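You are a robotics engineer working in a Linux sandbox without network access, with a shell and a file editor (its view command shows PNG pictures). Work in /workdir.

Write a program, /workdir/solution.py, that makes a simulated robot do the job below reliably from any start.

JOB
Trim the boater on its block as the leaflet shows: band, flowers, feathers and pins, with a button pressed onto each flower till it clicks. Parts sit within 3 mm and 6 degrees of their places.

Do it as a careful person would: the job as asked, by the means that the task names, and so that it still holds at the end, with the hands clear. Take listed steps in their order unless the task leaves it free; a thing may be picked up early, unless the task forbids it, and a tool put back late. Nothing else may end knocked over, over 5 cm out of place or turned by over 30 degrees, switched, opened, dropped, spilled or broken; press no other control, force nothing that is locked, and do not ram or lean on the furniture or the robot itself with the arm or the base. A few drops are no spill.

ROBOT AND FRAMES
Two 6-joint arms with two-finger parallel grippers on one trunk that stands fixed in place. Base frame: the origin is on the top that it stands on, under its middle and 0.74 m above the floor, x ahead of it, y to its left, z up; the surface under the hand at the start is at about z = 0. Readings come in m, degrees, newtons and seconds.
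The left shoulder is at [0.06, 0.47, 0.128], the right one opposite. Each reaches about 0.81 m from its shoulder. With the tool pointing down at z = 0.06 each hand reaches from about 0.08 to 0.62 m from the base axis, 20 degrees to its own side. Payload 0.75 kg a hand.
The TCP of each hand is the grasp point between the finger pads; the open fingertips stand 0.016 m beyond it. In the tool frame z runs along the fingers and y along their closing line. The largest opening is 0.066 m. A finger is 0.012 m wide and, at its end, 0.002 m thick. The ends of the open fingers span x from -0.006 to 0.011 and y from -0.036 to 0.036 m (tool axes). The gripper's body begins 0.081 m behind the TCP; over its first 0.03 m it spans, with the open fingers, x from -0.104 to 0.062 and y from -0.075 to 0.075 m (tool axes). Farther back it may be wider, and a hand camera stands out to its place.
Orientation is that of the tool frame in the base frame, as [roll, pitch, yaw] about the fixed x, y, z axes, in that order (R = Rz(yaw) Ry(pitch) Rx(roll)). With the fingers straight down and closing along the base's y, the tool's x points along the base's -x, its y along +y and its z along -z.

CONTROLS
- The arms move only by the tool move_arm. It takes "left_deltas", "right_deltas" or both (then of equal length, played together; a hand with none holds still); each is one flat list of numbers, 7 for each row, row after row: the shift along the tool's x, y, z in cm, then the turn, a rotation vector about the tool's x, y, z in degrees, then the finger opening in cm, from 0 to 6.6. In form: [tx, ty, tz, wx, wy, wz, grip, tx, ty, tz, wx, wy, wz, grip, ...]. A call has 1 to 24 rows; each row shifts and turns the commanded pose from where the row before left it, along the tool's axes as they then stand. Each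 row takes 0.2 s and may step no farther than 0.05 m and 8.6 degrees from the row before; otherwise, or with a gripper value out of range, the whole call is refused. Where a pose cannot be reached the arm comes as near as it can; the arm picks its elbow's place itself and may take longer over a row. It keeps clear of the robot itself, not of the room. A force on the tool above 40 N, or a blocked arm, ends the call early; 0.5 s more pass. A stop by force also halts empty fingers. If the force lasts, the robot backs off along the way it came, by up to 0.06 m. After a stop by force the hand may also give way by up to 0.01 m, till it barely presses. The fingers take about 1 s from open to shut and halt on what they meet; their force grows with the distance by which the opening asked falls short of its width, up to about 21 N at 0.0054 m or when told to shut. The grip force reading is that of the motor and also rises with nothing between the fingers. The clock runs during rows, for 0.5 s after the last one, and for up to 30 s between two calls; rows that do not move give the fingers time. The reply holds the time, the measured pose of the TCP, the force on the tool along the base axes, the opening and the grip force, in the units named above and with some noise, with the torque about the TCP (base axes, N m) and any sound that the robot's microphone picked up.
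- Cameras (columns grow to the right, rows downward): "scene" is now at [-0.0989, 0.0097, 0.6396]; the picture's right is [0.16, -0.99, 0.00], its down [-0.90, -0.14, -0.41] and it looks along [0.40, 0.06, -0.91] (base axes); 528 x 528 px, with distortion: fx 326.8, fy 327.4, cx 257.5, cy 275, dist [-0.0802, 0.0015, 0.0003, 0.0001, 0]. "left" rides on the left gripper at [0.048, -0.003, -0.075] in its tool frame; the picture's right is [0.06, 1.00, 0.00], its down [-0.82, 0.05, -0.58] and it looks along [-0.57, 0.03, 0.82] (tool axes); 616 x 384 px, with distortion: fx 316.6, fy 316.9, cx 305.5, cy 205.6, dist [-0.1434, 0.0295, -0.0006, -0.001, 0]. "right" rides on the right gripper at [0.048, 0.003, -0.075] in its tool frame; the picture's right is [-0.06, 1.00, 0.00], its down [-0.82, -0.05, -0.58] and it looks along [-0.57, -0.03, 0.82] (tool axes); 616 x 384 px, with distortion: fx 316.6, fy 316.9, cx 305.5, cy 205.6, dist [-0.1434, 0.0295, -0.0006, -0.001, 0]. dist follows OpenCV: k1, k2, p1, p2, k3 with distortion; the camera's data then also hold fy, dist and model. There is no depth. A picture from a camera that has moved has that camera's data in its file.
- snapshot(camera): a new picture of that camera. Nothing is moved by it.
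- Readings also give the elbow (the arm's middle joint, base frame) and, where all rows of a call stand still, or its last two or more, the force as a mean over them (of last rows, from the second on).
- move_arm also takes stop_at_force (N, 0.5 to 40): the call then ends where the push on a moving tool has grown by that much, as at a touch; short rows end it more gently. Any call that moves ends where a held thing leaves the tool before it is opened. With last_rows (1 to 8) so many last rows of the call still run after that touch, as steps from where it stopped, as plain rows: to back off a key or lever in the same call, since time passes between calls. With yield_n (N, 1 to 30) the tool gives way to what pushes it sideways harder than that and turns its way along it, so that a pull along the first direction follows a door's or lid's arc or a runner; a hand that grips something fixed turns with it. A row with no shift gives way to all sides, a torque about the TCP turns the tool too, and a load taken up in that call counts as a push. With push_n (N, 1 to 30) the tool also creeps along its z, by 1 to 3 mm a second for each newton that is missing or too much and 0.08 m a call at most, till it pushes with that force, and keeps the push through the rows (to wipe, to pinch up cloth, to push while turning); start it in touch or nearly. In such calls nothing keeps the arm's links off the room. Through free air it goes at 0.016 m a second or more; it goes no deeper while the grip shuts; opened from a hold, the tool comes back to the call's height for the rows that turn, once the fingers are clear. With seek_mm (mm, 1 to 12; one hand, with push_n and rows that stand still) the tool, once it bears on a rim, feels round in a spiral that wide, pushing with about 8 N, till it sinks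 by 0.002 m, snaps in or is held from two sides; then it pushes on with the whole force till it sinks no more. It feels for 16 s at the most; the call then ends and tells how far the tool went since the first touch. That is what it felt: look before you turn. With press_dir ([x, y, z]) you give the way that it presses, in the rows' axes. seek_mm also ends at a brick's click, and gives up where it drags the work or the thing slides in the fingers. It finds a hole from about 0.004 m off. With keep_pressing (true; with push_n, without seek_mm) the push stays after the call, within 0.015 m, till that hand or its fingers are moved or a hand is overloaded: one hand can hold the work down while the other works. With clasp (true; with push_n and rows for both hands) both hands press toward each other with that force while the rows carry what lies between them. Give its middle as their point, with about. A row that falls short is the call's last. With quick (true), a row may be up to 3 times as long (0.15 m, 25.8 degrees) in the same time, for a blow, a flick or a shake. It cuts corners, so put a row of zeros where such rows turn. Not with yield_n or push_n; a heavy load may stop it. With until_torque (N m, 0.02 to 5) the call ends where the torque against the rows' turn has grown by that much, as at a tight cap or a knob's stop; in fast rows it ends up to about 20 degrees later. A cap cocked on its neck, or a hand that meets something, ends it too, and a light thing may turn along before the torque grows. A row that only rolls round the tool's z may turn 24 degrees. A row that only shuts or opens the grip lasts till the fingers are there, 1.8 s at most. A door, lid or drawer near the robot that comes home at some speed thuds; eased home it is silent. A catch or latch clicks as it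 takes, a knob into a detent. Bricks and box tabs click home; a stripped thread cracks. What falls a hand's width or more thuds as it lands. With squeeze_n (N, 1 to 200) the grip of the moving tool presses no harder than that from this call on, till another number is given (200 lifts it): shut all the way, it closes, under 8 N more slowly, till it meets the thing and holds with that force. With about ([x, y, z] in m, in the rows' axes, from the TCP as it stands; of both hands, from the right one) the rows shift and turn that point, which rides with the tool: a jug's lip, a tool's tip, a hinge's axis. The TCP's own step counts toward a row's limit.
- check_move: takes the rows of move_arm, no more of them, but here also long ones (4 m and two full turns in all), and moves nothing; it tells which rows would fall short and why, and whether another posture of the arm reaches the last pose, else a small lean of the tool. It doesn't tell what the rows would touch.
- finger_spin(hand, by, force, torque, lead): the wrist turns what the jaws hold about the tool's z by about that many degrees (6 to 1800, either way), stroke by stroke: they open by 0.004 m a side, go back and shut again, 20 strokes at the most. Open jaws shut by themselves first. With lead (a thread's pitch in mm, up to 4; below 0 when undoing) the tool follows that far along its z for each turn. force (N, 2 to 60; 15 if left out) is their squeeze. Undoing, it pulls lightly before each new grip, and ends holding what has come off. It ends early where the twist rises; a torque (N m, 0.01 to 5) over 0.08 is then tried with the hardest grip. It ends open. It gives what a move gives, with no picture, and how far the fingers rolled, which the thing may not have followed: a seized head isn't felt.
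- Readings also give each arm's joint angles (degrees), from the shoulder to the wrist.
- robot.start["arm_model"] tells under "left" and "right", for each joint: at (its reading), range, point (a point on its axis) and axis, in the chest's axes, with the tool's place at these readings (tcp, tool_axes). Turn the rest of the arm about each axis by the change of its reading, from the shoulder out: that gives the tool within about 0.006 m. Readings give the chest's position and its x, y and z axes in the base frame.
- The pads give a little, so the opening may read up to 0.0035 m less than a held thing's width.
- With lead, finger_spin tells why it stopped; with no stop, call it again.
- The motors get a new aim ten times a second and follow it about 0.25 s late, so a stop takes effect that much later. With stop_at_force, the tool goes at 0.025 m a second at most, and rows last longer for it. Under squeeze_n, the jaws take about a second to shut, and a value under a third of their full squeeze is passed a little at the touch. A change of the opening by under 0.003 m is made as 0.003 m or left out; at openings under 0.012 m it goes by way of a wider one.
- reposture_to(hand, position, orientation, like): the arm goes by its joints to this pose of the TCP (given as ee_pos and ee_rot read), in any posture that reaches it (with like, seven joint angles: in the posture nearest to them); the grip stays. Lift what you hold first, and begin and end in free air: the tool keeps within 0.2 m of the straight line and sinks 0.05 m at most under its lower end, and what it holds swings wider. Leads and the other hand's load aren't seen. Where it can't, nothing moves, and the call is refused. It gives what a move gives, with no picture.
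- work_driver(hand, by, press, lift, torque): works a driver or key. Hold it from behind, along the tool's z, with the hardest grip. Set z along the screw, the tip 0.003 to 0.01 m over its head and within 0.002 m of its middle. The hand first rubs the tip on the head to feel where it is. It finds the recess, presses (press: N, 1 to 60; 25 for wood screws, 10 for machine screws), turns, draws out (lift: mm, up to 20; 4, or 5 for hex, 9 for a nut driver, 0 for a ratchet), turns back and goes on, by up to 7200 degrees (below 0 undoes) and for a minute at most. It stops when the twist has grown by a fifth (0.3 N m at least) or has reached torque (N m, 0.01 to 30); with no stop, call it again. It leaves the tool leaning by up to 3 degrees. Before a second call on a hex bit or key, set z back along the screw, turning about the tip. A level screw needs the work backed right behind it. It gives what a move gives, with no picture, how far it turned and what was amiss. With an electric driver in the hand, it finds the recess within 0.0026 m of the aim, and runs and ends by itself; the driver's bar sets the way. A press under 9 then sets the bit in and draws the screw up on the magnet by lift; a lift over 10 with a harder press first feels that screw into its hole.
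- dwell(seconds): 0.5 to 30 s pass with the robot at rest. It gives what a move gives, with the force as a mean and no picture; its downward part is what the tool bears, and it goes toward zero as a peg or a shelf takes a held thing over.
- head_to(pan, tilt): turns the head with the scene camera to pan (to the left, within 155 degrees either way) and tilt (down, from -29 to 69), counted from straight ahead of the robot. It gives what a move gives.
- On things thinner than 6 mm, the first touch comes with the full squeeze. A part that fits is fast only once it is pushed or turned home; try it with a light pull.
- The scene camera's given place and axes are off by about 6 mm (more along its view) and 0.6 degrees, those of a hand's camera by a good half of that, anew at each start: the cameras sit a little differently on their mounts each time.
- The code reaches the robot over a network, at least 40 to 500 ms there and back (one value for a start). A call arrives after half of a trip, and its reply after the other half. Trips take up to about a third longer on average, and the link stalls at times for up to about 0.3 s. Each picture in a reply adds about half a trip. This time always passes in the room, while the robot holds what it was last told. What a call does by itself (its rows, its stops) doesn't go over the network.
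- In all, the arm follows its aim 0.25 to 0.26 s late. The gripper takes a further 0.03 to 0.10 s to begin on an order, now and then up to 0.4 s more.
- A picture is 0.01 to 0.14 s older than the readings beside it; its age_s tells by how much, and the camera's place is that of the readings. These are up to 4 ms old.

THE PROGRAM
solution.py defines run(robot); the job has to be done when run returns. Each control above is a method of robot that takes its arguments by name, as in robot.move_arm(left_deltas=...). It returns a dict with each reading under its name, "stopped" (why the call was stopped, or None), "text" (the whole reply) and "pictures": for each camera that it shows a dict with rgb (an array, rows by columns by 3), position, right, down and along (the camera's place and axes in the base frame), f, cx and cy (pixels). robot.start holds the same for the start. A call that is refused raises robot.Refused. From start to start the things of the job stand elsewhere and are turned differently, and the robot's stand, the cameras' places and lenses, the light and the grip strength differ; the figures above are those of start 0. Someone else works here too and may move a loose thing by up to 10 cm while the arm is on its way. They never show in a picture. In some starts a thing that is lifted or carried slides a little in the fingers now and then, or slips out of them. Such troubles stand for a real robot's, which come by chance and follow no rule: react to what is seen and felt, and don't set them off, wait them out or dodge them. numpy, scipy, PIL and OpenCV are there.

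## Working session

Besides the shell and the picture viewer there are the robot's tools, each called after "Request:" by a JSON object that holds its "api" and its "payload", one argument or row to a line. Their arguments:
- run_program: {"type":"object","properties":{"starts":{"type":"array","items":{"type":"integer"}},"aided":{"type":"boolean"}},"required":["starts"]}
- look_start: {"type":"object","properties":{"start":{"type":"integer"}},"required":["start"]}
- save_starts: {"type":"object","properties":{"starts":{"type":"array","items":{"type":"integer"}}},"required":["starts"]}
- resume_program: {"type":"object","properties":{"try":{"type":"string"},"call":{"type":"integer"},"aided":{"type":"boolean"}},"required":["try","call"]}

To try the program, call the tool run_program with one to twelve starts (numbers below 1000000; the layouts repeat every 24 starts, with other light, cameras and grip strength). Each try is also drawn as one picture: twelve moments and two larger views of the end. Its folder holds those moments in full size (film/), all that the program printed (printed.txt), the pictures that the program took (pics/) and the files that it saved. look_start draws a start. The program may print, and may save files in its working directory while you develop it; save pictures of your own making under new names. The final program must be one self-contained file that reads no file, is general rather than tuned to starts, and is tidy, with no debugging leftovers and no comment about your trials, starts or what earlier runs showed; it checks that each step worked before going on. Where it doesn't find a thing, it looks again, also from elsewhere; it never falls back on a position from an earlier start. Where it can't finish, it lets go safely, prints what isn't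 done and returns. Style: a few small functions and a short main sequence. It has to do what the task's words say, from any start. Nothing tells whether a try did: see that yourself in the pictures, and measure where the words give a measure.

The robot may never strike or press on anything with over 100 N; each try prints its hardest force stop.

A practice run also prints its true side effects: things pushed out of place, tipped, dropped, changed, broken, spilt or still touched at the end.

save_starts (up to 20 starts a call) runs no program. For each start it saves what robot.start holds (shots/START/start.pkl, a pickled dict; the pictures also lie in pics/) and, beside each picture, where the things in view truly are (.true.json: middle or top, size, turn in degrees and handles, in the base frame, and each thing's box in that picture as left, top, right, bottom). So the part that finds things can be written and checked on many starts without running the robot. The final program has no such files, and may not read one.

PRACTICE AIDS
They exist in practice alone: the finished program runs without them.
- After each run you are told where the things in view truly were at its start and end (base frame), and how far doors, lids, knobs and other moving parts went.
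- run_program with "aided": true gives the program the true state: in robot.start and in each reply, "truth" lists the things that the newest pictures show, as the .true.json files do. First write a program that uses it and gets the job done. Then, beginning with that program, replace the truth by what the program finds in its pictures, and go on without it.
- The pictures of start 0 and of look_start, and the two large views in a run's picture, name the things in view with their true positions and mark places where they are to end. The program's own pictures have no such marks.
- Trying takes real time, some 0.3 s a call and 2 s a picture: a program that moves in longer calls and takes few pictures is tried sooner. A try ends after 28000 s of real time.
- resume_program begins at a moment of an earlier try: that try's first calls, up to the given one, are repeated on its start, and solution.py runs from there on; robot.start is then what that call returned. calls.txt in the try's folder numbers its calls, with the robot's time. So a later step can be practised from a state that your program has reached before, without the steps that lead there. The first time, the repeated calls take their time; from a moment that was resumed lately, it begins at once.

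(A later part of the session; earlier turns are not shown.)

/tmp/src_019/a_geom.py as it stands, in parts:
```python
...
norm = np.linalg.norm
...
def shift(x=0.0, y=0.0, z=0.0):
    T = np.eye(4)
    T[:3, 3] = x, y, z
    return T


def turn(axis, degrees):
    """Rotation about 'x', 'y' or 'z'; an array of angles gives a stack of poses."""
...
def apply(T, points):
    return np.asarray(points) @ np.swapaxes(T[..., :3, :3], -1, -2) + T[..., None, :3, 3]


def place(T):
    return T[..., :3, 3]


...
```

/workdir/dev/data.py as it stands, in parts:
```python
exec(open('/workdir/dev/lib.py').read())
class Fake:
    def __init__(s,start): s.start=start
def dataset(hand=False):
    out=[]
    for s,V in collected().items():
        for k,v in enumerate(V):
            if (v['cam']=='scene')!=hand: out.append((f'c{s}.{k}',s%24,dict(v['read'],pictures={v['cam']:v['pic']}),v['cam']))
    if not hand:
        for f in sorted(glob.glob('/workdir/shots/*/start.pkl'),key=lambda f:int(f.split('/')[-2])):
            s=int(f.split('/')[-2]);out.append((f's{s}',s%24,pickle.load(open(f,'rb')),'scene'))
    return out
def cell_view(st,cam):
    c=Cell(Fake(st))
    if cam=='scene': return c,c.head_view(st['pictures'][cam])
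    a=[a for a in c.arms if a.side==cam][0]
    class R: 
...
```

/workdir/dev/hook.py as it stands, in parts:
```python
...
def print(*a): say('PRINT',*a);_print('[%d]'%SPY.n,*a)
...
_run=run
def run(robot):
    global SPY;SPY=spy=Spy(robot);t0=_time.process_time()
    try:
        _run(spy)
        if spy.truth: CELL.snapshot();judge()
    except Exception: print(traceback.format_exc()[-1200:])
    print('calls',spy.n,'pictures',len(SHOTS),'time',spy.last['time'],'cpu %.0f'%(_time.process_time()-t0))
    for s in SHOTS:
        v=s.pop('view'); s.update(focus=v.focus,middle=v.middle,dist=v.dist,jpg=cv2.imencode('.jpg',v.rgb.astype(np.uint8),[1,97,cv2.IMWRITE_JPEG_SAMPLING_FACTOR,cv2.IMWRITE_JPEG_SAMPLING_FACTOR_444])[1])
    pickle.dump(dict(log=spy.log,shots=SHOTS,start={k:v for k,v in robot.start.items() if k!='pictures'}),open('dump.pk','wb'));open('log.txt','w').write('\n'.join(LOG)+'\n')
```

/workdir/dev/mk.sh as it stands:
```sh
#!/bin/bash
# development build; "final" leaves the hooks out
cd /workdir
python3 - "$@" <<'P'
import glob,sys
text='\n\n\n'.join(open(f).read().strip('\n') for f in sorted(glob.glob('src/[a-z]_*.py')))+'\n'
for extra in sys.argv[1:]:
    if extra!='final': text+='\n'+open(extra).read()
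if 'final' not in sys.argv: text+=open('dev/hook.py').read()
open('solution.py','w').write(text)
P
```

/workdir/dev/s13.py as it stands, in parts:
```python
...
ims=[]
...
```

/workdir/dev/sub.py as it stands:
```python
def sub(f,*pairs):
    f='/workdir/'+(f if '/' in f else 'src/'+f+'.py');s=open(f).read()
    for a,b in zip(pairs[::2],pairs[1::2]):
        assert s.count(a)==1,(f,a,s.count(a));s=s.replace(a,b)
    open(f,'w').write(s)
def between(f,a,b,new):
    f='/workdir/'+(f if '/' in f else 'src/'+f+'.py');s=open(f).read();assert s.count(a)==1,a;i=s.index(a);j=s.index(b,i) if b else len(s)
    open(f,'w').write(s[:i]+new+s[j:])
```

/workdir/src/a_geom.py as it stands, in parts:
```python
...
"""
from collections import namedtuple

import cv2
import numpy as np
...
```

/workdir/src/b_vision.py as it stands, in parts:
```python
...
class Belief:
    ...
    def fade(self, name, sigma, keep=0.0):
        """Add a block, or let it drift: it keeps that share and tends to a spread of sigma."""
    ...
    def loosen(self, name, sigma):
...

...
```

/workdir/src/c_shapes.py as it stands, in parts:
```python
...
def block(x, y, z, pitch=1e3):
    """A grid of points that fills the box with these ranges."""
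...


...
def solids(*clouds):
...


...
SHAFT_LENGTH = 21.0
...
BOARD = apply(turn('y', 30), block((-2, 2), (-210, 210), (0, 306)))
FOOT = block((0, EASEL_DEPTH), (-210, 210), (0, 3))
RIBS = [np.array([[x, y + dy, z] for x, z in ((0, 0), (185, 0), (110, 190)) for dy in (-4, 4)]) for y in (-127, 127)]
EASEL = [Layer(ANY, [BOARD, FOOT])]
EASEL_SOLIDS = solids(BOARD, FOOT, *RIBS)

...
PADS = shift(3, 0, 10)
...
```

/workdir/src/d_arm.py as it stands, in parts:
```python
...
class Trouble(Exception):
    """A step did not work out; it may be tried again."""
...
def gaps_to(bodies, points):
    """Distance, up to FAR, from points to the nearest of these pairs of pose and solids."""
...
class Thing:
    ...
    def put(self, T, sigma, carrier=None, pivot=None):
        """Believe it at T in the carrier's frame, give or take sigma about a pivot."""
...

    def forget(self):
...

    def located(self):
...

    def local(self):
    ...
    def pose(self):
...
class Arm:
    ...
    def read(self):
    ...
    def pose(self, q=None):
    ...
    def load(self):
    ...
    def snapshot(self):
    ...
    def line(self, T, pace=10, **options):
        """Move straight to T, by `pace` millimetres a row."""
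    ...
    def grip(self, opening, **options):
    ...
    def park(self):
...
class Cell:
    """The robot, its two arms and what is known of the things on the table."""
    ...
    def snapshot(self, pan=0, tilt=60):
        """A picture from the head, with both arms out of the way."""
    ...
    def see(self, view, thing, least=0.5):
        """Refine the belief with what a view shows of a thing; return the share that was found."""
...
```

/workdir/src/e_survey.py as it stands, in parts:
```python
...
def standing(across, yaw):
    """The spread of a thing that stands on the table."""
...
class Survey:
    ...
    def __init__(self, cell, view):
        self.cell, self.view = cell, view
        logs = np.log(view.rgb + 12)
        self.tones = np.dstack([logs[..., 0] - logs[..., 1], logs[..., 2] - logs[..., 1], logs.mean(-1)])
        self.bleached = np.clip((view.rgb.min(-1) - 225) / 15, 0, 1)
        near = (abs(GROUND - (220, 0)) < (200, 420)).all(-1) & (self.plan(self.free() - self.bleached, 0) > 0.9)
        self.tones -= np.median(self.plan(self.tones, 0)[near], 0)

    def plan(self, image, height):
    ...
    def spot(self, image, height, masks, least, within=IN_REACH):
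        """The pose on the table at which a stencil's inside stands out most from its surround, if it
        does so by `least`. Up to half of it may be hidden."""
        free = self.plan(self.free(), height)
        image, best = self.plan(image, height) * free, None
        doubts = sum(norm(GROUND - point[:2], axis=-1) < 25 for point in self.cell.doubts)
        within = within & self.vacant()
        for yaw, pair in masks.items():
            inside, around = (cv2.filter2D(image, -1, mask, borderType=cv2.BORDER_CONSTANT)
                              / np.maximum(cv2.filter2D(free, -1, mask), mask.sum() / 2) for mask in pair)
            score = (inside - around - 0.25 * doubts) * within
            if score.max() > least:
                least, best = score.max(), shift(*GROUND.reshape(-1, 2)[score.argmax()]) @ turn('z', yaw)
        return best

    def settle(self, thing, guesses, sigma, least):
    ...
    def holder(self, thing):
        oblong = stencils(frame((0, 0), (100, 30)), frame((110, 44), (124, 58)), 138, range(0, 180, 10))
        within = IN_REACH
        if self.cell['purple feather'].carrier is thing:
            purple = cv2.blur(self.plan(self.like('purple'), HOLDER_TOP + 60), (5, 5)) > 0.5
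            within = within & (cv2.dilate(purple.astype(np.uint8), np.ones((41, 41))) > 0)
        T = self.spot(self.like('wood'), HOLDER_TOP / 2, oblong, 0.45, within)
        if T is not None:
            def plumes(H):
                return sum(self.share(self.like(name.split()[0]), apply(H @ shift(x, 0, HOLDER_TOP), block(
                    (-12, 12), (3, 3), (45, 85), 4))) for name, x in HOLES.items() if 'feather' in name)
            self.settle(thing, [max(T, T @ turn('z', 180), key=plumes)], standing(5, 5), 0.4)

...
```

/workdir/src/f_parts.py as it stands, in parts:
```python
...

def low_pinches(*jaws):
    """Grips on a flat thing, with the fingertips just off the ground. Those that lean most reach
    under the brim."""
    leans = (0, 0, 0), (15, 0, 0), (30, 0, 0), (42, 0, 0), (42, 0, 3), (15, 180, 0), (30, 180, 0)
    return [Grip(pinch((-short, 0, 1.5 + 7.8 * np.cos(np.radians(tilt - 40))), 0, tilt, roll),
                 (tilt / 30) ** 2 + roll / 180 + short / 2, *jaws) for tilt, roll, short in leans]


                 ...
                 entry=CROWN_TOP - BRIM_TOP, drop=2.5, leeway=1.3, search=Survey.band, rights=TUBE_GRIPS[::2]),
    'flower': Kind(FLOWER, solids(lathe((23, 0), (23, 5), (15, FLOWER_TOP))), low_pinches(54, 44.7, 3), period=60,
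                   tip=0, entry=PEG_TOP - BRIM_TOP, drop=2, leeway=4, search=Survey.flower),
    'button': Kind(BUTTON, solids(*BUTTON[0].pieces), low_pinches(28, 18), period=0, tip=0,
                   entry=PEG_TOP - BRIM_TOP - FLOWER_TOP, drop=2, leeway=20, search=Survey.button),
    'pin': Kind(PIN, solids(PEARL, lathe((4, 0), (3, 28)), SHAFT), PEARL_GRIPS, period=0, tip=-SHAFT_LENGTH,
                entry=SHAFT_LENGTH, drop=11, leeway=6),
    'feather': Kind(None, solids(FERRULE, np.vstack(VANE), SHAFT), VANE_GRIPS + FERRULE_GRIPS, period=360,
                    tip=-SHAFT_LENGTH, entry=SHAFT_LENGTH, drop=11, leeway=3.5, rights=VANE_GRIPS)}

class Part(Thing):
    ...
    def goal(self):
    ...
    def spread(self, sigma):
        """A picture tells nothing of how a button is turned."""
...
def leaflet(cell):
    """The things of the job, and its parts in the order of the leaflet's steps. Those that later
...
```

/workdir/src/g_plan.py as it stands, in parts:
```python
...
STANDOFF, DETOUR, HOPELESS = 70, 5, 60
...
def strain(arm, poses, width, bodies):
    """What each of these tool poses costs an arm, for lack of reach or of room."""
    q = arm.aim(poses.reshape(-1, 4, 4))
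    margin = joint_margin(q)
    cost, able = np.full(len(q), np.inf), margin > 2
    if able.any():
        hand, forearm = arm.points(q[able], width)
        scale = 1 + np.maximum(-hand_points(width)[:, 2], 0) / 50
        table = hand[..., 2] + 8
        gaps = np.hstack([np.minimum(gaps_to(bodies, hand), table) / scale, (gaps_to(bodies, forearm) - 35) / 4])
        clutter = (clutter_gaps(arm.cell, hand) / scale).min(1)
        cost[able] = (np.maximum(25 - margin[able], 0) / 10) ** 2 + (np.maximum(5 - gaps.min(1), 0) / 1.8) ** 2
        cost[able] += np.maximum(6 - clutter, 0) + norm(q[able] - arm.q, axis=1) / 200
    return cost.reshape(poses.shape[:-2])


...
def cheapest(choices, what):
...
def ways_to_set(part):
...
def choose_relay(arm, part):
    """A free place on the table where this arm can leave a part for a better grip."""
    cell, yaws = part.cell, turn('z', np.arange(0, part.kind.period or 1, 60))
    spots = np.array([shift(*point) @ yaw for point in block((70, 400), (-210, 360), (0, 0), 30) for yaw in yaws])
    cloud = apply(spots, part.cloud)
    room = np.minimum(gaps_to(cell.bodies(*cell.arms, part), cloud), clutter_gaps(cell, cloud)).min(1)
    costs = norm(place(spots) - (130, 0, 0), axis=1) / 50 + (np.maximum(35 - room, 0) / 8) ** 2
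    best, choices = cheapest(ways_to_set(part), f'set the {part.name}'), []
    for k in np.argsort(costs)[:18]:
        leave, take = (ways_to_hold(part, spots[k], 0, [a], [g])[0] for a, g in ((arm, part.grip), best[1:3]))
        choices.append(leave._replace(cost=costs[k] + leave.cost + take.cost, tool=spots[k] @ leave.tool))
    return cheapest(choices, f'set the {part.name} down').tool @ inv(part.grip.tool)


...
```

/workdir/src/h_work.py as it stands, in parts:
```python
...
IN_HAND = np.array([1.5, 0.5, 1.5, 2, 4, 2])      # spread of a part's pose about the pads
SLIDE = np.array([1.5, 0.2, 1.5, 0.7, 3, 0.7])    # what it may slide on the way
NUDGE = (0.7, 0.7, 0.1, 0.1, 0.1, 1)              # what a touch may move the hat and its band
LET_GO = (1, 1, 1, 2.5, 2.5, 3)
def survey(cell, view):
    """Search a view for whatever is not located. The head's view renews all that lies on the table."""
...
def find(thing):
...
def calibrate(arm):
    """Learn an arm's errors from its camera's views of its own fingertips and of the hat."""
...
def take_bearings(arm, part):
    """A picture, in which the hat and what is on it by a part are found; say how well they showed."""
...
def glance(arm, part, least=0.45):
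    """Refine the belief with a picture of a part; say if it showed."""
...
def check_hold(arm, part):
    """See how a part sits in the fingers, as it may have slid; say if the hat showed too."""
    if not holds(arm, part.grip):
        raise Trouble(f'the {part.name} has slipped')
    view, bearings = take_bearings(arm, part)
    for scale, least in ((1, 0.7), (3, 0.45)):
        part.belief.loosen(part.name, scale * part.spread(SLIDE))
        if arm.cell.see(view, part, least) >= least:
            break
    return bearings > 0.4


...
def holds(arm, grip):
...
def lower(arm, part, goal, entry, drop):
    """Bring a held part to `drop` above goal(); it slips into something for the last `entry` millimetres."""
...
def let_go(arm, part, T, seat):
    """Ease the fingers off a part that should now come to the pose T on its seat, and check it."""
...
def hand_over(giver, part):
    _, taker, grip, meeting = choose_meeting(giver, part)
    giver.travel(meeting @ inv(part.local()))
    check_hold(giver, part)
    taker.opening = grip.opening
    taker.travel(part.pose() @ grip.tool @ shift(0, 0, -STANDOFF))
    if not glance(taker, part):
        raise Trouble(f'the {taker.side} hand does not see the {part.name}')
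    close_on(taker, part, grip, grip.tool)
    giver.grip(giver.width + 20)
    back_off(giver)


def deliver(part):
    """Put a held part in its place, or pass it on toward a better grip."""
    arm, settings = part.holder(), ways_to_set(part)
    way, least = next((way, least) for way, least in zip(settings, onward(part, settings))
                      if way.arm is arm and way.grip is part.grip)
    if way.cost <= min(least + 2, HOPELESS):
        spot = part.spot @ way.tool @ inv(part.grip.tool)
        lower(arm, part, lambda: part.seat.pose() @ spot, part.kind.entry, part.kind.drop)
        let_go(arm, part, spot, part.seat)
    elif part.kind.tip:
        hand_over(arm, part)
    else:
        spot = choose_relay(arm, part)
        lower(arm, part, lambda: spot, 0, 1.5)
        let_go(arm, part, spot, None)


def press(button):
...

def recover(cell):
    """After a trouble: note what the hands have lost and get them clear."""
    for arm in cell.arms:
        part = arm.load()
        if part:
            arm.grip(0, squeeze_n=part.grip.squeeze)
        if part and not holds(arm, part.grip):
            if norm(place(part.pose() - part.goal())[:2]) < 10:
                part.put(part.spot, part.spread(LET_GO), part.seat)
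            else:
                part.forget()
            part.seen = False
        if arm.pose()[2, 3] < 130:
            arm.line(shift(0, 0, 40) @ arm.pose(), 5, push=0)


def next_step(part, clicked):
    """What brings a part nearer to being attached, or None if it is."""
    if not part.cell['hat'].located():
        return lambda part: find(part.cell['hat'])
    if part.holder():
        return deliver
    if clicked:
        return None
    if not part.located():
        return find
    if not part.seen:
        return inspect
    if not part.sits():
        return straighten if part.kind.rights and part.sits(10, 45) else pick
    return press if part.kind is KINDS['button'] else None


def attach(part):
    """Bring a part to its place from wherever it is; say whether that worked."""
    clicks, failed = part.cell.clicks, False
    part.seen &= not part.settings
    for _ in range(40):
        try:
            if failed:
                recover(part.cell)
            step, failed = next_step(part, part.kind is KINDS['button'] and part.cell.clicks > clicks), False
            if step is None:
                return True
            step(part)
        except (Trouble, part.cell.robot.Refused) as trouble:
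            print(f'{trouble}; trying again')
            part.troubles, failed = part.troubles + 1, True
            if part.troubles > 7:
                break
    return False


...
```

View /workdir/pics/a.png

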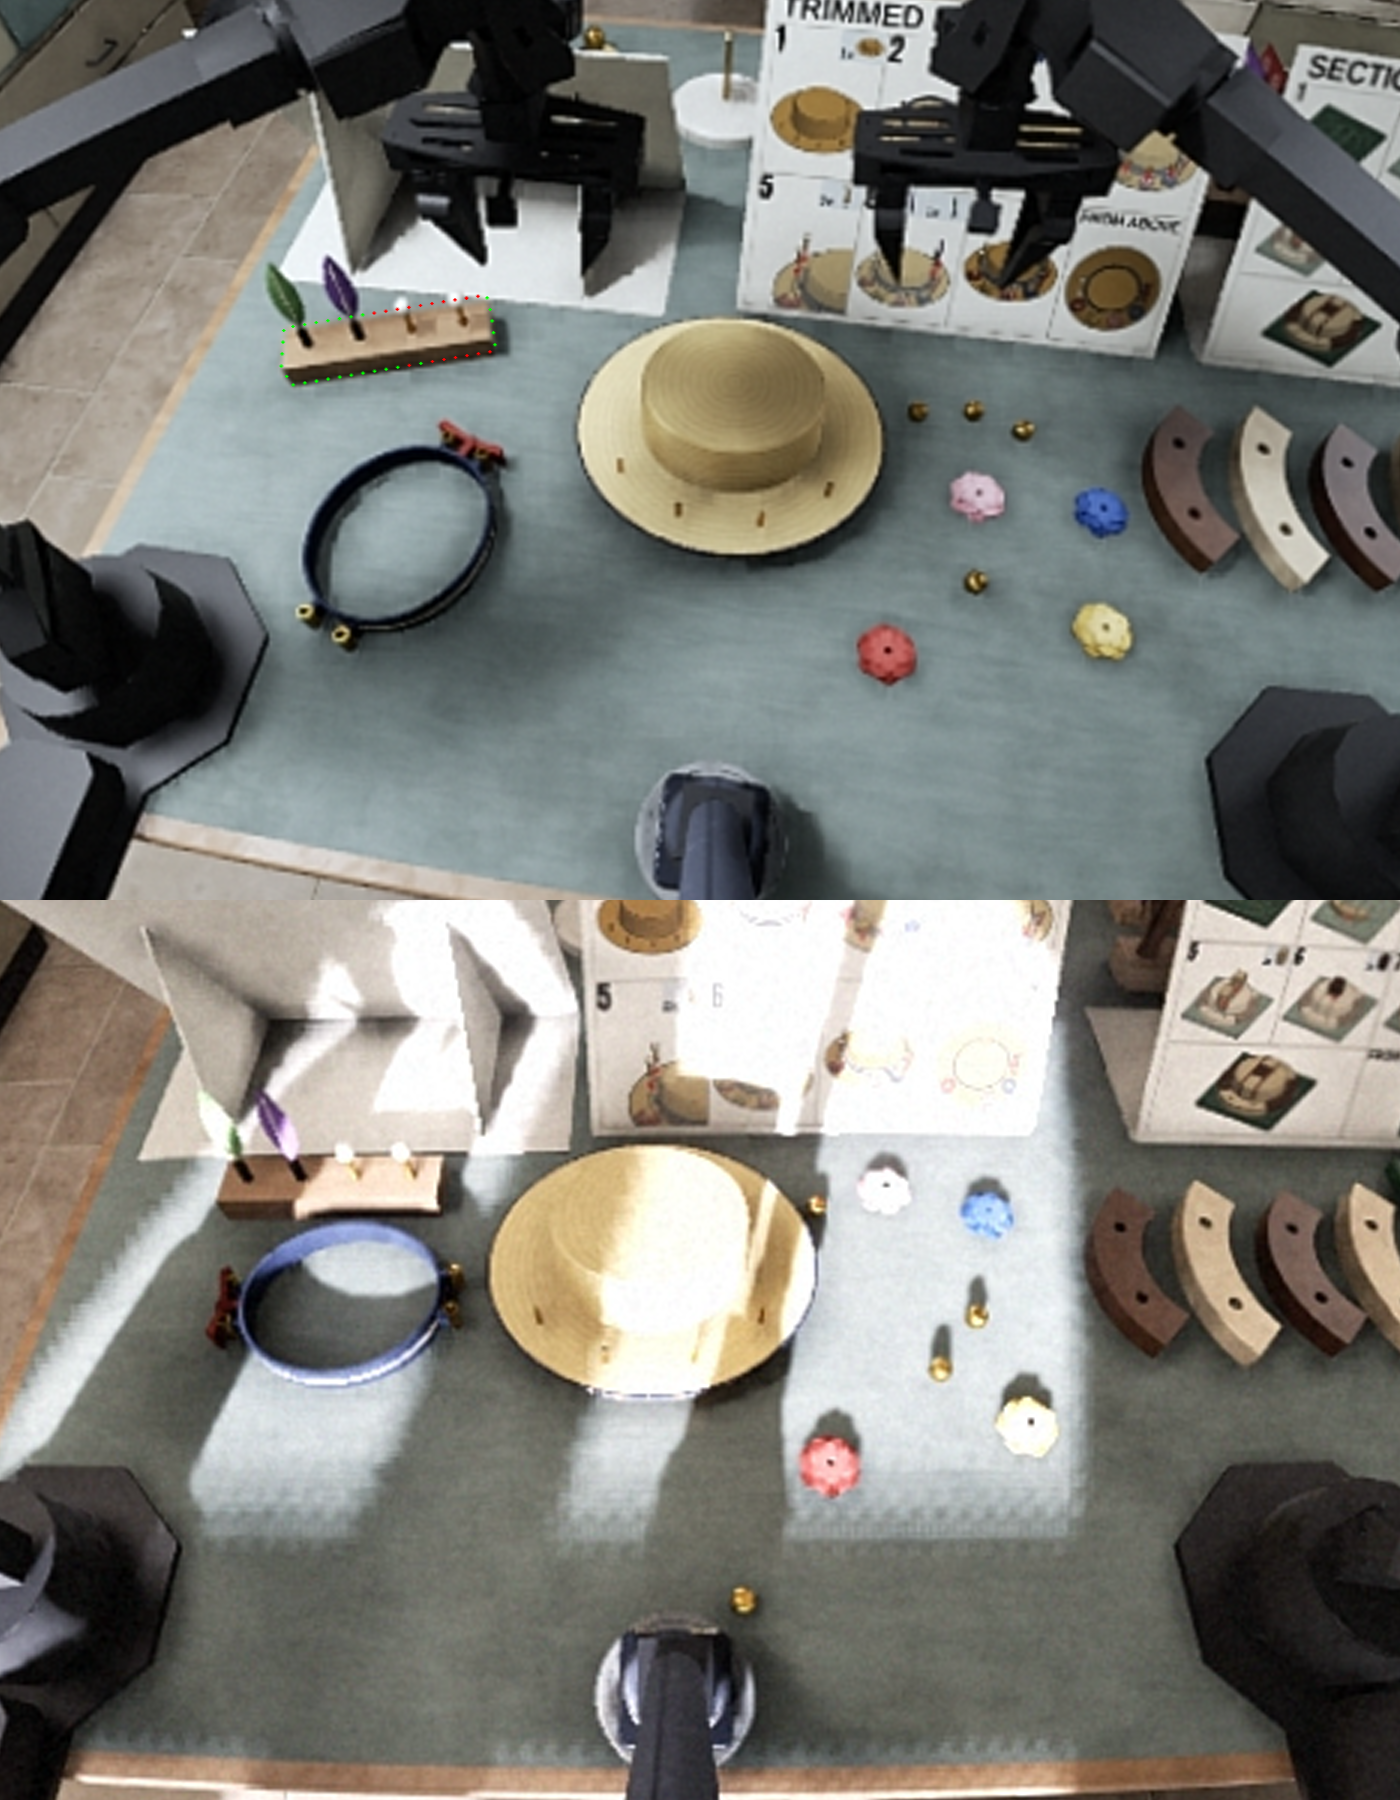

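```bash
cd /workdir && python3 - <<'E'
exec(open('dev/sub.py').read())
sub('c_shapes',"EASEL_SOLIDS = solids(BOARD, FOOT, *RIBS)",
"EASEL_SOLIDS = solids(np.vstack([BOARD, apply(turn('y', 30), block((24, 24), (-210, 210), (14, 250)))]), FOOT, *RIBS)")
sub('e_survey',"self.settle(thing, [max(T, T @ turn('z', 180), key=plumes)], standing(5, 5), 0.4)",
"self.settle(thing, max(T, T @ turn('z', 180), key=plumes) @ turn('z', (-5, 0, 5)), standing(5, 4), 0.4)",
"oblong, 0.45, within)","oblong, 0.3, within)",
"        self.tones -= np.median(self.plan(self.tones, 0)[near], 0)",
"        self.tones -= np.median(self.plan(self.tones, 0)[near] if near.any() else self.tones.reshape(-1, 3), 0)")
sub('f_parts','''def low_pinches(*jaws):
    """Grips on a flat thing, with the fingertips just off the ground. Those that lean most reach
    under the brim."""''','''def low_pinches(steepest, *jaws):
    """Grips on a flat thing, with the fingertips just off the ground. Those that lean most reach
    under the brim, but their camera sees too little of where the thing is to set it."""''',
"(tilt / 30) ** 2 + roll / 180 + short / 2, *jaws) for tilt, roll, short in leans]",
"(tilt / 30) ** 2 + roll / 180 + short / 2, *jaws, sets=roll or tilt <= steepest)\n            for tilt, roll, short in leans]",
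"low_pinches(54, 44.7, 3), period=60,","low_pinches(30, 54, 44.7, 3), period=60,",
"low_pinches(28, 18)","low_pinches(15, 28, 18)",
"entry=SHAFT_LENGTH, drop=11, leeway=6","entry=SHAFT_LENGTH, drop=12.5, leeway=6",
"entry=SHAFT_LENGTH, drop=11, leeway=3.5","entry=SHAFT_LENGTH, drop=12.5, leeway=3.5")
sub('g_plan','''        table = hand[..., 2] + 8
        gaps = np.hstack([np.minimum(gaps_to(bodies, hand), table) / scale, (gaps_to(bodies, forearm) - 35) / 4])
''','''        hand_gaps, arm_gaps = np.minimum(gaps_to(bodies, hand), hand[..., 2] + 8), gaps_to(bodies, forearm) - 35
        gaps, blocked = np.hstack([hand_gaps / scale, arm_gaps / 4]), np.hstack([hand_gaps, arm_gaps]).min(1) < -3
''',"cost[able] += np.maximum(6 - clutter, 0) + norm(q[able] - arm.q, axis=1) / 200",
"cost[able] += np.maximum(6 - clutter, 0) + norm(q[able] - arm.q, axis=1) / 200 + HOPELESS * blocked",
'''    spots = np.array([shift(*point) @ yaw for point in block((70, 400), (-210, 360), (0, 0), 30) for yaw in yaws])''',
'''    points = block((70, 400), (-210, 360), (-part.kind.tip,) * 2, 30)
    spots = np.array([shift(*point) @ yaw for point in points for yaw in yaws])''',
'''    best, choices = cheapest(ways_to_set(part), f'set the {part.name}'), []''',
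'''    best, choices = min(ways_to_set(part), key=lambda way: way.cost), []''',
'''cost=costs[k] + leave.cost + take.cost,''','''cost=costs[k] + leave.cost + min(take.cost, HOPELESS / 2),
                                     ''')
sub('h_work','''SLIDE = np.array([1.5, 0.2, 1.5, 0.7, 3, 0.7])    # what it may slide on the way''',
'''SLIDE = np.array([5, 0.5, 5, 2, 10, 2])           # what it may slide on the way''',
'''    view, bearings = take_bearings(arm, part)
    for scale, least in ((1, 0.7), (3, 0.45)):
        part.belief.loosen(part.name, scale * part.spread(SLIDE))
        if arm.cell.see(view, part, least) >= least:
            break
    return bearings > 0.4
''','''    belief, (view, bearings) = part.belief, take_bearings(arm, part)

    def refit(sigma, keep, least):
        before = belief.mean.copy(), belief.cov.copy()
        belief.fade(part.name, part.spread(sigma), keep)
        share = arm.cell.see(view, part, least)
        if share < least:
            belief.mean, belief.cov = before
        return share

    share = refit(IN_HAND, 0.7, 0.7)
    clearly = max(0.6, share + 0.15)
    if share < 0.7 and part.grip.sets and refit(SLIDE, 0, clearly) >= clearly:
        part.put(part.local(), part.spread(IN_HAND), arm, PADS)
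        arm.cell.see(view, part)
    elif 0.45 <= share < 0.7:
        refit(IN_HAND, 0.7, 0.45)
    return bearings > 0.4
''',
'''    if not glance(taker, part):
        raise Trouble(f'the {taker.side} hand does not see the {part.name}')
''','''    if not glance(taker, part):
        part.belief.loosen(part.name, SLIDE)
        if not glance(taker, part):
            raise Trouble(f'the {taker.side} hand does not see the {part.name}')
''',
'''    else:
        spot = choose_relay(arm, part)
        lower(arm, part, lambda: spot, 0, 1.5)
        let_go(arm, part, spot, None)
''','''    else:
        set_down(arm, part)
''',
'''def deliver(part):''','''def set_down(arm, part):
    spot = choose_relay(arm, part)
    lower(arm, part, lambda: spot, 0, 1.5)
    let_go(arm, part, spot, None)


def deliver(part):''')
between('h_work','def recover(cell):','def next_step','''def recover(part):
    """After a trouble: note if a part was lost, trust it no more unseen, and get the hands clear."""
    arm = part.holder()
    if arm:
        arm.grip(0, squeeze_n=part.grip.squeeze)
    if arm and not holds(arm, part.grip):
        if norm(place(part.pose() - part.goal())[:2]) < 10:
            part.put(part.spot, part.spread(LET_GO), part.seat)
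        else:
            part.forget()
    part.seen = part.carrier is part.cell['holder']
    for arm in part.cell.arms:
        if arm.pose()[2, 3] < 130:
            arm.line(shift(0, 0, 40) @ arm.pose(), 5, push=0)


''')
sub('h_work',"recover(part.cell)","recover(part)")
between('h_work','def run(robot):',None,'''def withdraw(arm):
    """Leave what a hand still holds on the table, and get the hand clear."""
    with suppress(Trouble, arm.cell.robot.Refused):
        if arm.load():
            set_down(arm, arm.load())
    with suppress(Trouble, arm.cell.robot.Refused):
        arm.opening = arm.opening if arm.load() else 66
        arm.park()


def run(robot):
    cell = Cell(robot)
    parts = leaflet(cell)
    try:
        find(cell['hat'])
        for arm in cell.arms[::-1]:
            calibrate(arm)
        survey(cell, cell.snapshot())
        while parts and attach(parts[0]):
            parts.pop(0)
    except (Trouble, robot.Refused) as trouble:
        print(trouble)
    for arm in cell.arms:
        withdraw(arm)
    print('Not done: ' + ', '.join(dict.fromkeys(part.name for part in parts)) if parts else 'The boater is trimmed.')
''')
sub('a_geom','from collections import namedtuple\n','from collections import namedtuple\nfrom contextlib import suppress\n')
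E
cat dev/p1.py; OMP_NUM_THREADS=1 python3 dev/s13.py r58 s14
```

```text
exec(open('/workdir/dev/data.py').read())
def world(l):
    st=pickle.load(open(f'/workdir/shots/{l}/start.pkl','rb'));c,v=cell_view(st,'scene');parts=leaflet(c);tr=truth_of(l)
    for a in c.arms: a.q=a.aim(hand_pose((200,490*SIDE[a.side],260),0))
    g=lambda n:[t for t in tr if n in t['name']]
    P=lambda t,dy=0:shift(*t['p'][:2])@turn('z',t['yaw']+dy)
    Z=standing(.1,.1);H=P(g('boater')[0],90);c['hat'].put(H,Z)
    c['band'].put(P(g('band')[0])@shift(-3.5),Z)
    f=g('green feather')[0];c['holder'].put(P(f)@shift(75,-3),Z)
    for col in PEGS: c[col+' flower'].put(P(g(col+' felt')[0]),Z)
    for col,t in zip(PEGS,g('button')): c[col+" flower's button"].put(P(t),Z)
    m=[t for t in g('leaflet') if t['yaw']<0]
    c['easel 0'].put(P(m[0],90)@shift(-96) if m else H@shift(150,-200),Z)
    c['easel 1'].put(H@shift(234+96,290)@turn('z',180),Z);c['easel 2'].put(H@shift(150,-670),Z)
    st=np.zeros(GROUND.shape[:2],np.uint8);d=GROUND-H[:2,3];st[(abs(d[...,0])<85)&(d[...,1]<-380)]=1
    c.room=PITCH*cv2.distanceTransform(1-st,cv2.DIST_L2,3)
    return c,parts
def gname(part,g): return [k for k,x in enumerate(part.kind.grips) if x is g][0]
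if __name__=='__main__':
  for l in eval(sys.argv[1]):
    c,parts=world(l);line=f'{l}: ';t0=time.time()
    for p in parts:
        try:
            S=ways_to_set(p);rest=onward(p,S);ch=choose_grip(p,rest)
            k=[i for i,w in enumerate(S) if w.arm is ch.arm and w.grip is ch.grip][0]
            line+=f'{p.name[0]}{p.name.split()[-1][0]} {ch.arm.side[0].upper()}{gname(p,ch.grip)} {ch.cost-rest[k]:.0f}+{rest[k]:.0f}'
            if S[k].cost>rest[k]+2:
                p.grip=ch.grip;p.put(inv(ch.grip.tool),IN_HAND,ch.arm,PADS)
                if p.kind.tip: m=choose_meeting(ch.arm,p);line+=f'>H{gname(p,m.grip)} {m.cost:.0f}'+(f' {place(m.tool)} {heading(m.tool):.0f}' if l%4==0 else '')
                else: T=choose_relay(ch.arm,p);line+='>(%d,%d)'%tuple(T[:2,3])
        except Trouble as e: line+=' !!'+str(e)
        line+=' | ';p.put(p.spot,LET_GO,p.seat)
    print(line,'%.0fs'%(time.time()-t0),flush=True)
s14 holder [402. 360.   0.] -75.00000000000001 0.4883720930232558 [407.1 363.    0. ] -69.94881138139726
[(array([402., 359.,  14.]), -72.0)]
r58 holder [440. 318.   0.] -85.0 0.5333333333333333 [438.3 318.1  -0. ] -87.04867949389252
[(array([430., 310.,  14.]), -90.0)]
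```

```bash
cd /workdir && python3 - <<'E'
exec(open('dev/sub.py').read())
sub('e_survey',"score = (inside - around - 0.25 * doubts) * within","score = (inside - around - (0.1 if self.view.camera else 0.4) * doubts) * within")
sub('h_work','''    part.seen = part.carrier is part.cell['holder']
''','''    elif part.located() and not part.carrier:
        part.cell.doubts += [place(part.pose())] * (part.troubles > 1)
        part.forget()
    part.seen = part.carrier is part.cell['holder']
''')
sub('dev/p1.py',"for p in parts:","for p in dict.fromkeys(parts):")
E
export OMP_NUM_THREADS=1; (python3 dev/p1.py "range(0,12)" > /tmp/a.txt 2>&1 &) ; python3 dev/p1.py "range(12,24)" > /tmp/b.txt 2>&1; sleep 20; cat /tmp/a.txt /tmp/b.txt
```

```text
0: bb L2 1+2 | rf L1 1+3 | yf L0 1+3 | pf R0 1+3 | bf R0 1+3 | rb R1 1+4 | yb R0 0+3 | pb R0 0+3 | bb R0 0+3 | fp L0 1+1 | sp L0 0+0 | gf L3 1+9>H19 5 [250. -60. 170.] -90 | pf L2 1+8>H21 4 [250.   0. 170.] -90 |  5s
1: bb L2 1+2 | rf L0 1+3 | yf R0 1+3 | pf R0 1+3 | bf R0 0+3 | rb R0 0+3 | yb R0 0+3 | pb R0 1+3 | bb R0 1+2 | fp L0 1+1 | sp L0 0+1 | gf L3 1+9>H19 5 | pf L3 1+8>H21 4 |  5s
2: bb L2 2+2 | rf R0 1+3 | yf L0 1+3 | pf R0 0+3 | bf R5 2+4 | rb R3 10+8>(97,-39) | yb R0 0+3 | pb R0 0+3 | bb R0 0+2 | fp L0 1+1 | sp L0 0+1 | gf L3 1+9>H19 5 | pf L3 1+8>H21 4 |  5s
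3: bb L2 1+2 | rf R0 0+3 | yf R0 1+3 | pf R0 1+3 | bf R0 1+3 | rb R0 1+3 | yb R0 0+3 | pb R0 1+3 | bb R0 0+2 | fp L0 1+1 | sp L0 0+1 | gf L7 6+10>H15 6 | pf L3 9+8>H21 4 |  5s
4: bb L2 1+2 | rf L1 1+3 | yf R0 0+7>(125,-10) | pf L0 1+3 | bf R0 1+3 | rb R0 1+7>(125,-10) | yb R1 1+7>(125,-10) | pb R1 1+3 | bb R0 0+3 | fp L0 0+0 | sp L0 0+0 | gf L7 1+10>H15 7 [250.   0. 170.] 75 | pf L7 1+11>H17 8 [200.   0. 170.] 45 |  5s
5: bb L2 1+2 | rf R0 1+3 | yf R0 0+3 | pf R0 0+3 | bf R6 2+5 | rb R0 1+3 | yb R0 0+3 | pb R0 0+3 | bb R0 1+2 | fp L0 0+1 | sp L0 0+1 | gf L3 1+9>H19 5 | pf L2 1+8>H21 4 |  5s
6: bb L0 2+7>(125,132) | rf R0 0+4 | yf R0 0+3 | pf R0 1+3 | bf R2 2+5 | rb R1 1+3 | yb R0 1+3 | pb R0 0+3 | bb R0 0+2 | fp L0 0+1 | sp L0 0+1 | gf L7 1+11>H17 8 | pf L7 1+11>H17 8 |  5s
7: bb L2 2+2 | rf R0 1+8>(97,103) | yf R0 0+3 | pf R0 1+3 | bf R0 1+3 | rb R0 1+7>(125,-10) | yb R0 1+3 | pb R0 1+3 | bb R0 1+2 | fp L0 0+1 | sp L0 0+0 | gf L3 1+9>H19 5 | pf L2 1+8>H21 4 |  5s
8: bb L2 1+2 | rf L0 1+2 | yf R0 1+8>(125,-10) | pf R0 0+3 | bf R0 1+3 | rb R1 1+7>(125,-10) | yb R1 1+4 | pb R0 1+3 | bb R0 1+3 | fp L0 1+0 | sp L0 1+0 | gf L3 7+9>H19 5 [250. -60. 170.] -90 | pf L3 8+8>H21 4 [250.   0. 170.] -90 |  5s
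9: bb L17 2+7>(125,132) | rf R0 0+4 | yf R0 0+3 | pf R0 0+3 | bf R0 1+3 | rb R1 1+3 | yb R0 1+3 | pb R5 2+4 | bb R0 0+2 | fp L0 1+1 | sp L0 1+1 | gf L3 1+9>H19 5 | pf L2 1+8>H21 4 |  4s
10: bb L2 1+2 | rf L1 1+3 | yf R0 0+3 | pf R0 1+3 | bf R0 0+3 | rb R0 0+7>(125,-10) | yb R0 1+3 | pb R0 0+3 | bb R6 3+5 | fp L0 1+1 | sp L0 1+0 | gf L3 5+9>H19 5 | pf L3 5+8>H21 4 |  5s
11: bb L13 3+7>(97,132) | rf R0 3+3 | yf R0 1+3 | pf R0 0+3 | bf R0 0+3 | rb R4 4+8>(97,-39) | yb R0 1+3 | pb R0 1+3 | bb R0 1+2 | fp L0 1+1 | sp L0 0+1 | gf L3 1+9>H19 5 | pf L3 1+8>H21 4 |  6s
12: bb L2 6+2 | rf R0 0+4 | yf R0 0+3 | pf R0 1+3 | bf R1 1+3 | rb R1 1+3 | yb R6 7+5 | pb R6 2+5 | bb R0 0+2 | fp L0 0+1 | sp L0 0+1 | gf L3 1+9>H19 5 [250. -60. 170.] -90 | pf L2 1+8>H21 4 [250.   0. 170.] -90 |  5s
13: bb L11 2+7>(125,160) | rf R0 1+3 | yf R0 0+3 | pf R0 1+3 | bf R0 1+3 | rb L1 5+3 | yb R0 0+3 | pb R6 2+5 | bb R0 0+2 | fp L0 1+1 | sp L0 0+1 | gf L3 1+9>H19 5 | pf L2 1+8>H21 4 |  5s
14: bb L9 2+7>(97,132) | rf L1 2+3 | yf R0 0+3 | pf R0 0+3 | bf R0 0+3 | rb R0 1+7>(125,-10) | yb R0 0+3 | pb R0 0+3 | bb R0 0+2 | fp L0 1+1 | sp L0 1+0 | gf L3 1+9>H19 5 | pf L2 1+8>H21 4 |  5s
15: bb L2 1+2 | rf R0 0+8>(125,-10) | yf R0 1+3 | pf L0 1+3 | bf R0 1+3 | rb R0 0+7>(125,-10) | yb R0 1+3 | pb R0 0+3 | bb R0 0+2 | fp L0 1+1 | sp L0 0+0 | gf L3 1+9>H19 5 | pf L3 1+8>H21 4 |  5s
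16: bb L2 1+2 | rf L0 1+3 | yf R0 1+3 | pf R0 1+3 | bf R0 0+3 | rb L0 1+2 | yb R0 0+3 | pb R1 1+3 | bb R0 1+2 | fp L0 1+1 | sp L0 0+0 | gf L3 1+9>H19 5 [250. -60. 170.] -90 | pf L3 1+8>H21 4 [250.   0. 170.] -90 |  4s
17: bb L2 5+2 | rf R0 1+8>(125,18) | yf R0 0+3 | pf R0 0+3 | bf R0 1+3 | rb R0 1+7>(125,-10) | yb R0 0+3 | pb R0 0+3 | bb R0 1+2 | fp L0 1+1 | sp L0 1+0 | gf L3 1+9>H19 5 | pf L2 1+8>H21 4 |  5s
18: bb L2 1+2 | rf R0 1+8>(152,-67) | yf R0 0+3 | pf R0 1+3 | bf R0 0+3 | rb R0 0+7>(125,-10) | yb R0 1+3 | pb R0 0+3 | bb R0 1+2 | fp L0 1+1 | sp L0 1+0 | gf L3 5+9>H19 5 | pf L3 5+8>H21 4 |  5s
19: bb L13 2+7>(97,132) | rf R1 1+8>(125,-10) | yf R0 1+3 | pf R0 1+3 | bf R0 0+3 | rb L0 1+2 | yb R0 0+3 | pb R0 0+3 | bb R0 0+2 | fp L0 1+1 | sp L0 1+0 | gf L3 5+9>H19 5 | pf L3 5+8>H21 4 |  5s
20: bb L2 1+2 | rf R5 2+8>(125,-10) | yf R0 1+3 | pf L0 1+3 | bf R0 0+3 | rb L0 1+2 | yb R0 1+3 | pb R5 2+4 | bb R0 0+2 | fp L0 1+1 | sp L0 0+0 | gf L3 1+9>H19 5 [250. -60. 170.] -90 | pf L3 1+8>H21 4 [250.   0. 170.] -90 |  5s
21: bb L2 1+2 | rf L1 2+3 | yf R0 1+3 | pf R0 1+3 | bf R0 1+3 | rb L0 1+2 | yb R0 0+3 | pb R0 0+3 | bb R0 1+2 | fp L0 0+1 | sp L0 0+0 | gf L3 1+9>H19 5 | pf L2 1+8>H21 4 |  4s
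22: bb L2 1+2 | rf L0 1+3 | yf R0 1+3 | pf R0 1+3 | bf R0 0+3 | rb R0 1+3 | yb R0 0+3 | pb R0 1+3 | bb R0 1+2 | fp L0 1+1 | sp L0 1+1 | gf L3 5+9>H19 5 | pf L3 5+8>H21 4 |  5s
23: bb L2 1+2 | rf R0 1+3 | yf R0 0+3 | pf R0 0+3 | bf R0 1+3 | rb L1 2+3 | yb R0 0+3 | pb R0 1+3 | bb R0 0+2 | fp L0 1+1 | sp L0 1+1 | gf L3 1+9>H19 5 | pf L3 2+8>H21 4 |  5s
```

```bash
cd /workdir && dev/mk.sh && python3 -c "import ast;ast.parse(open('solution.py').read())"
```

```text
(no output)
```

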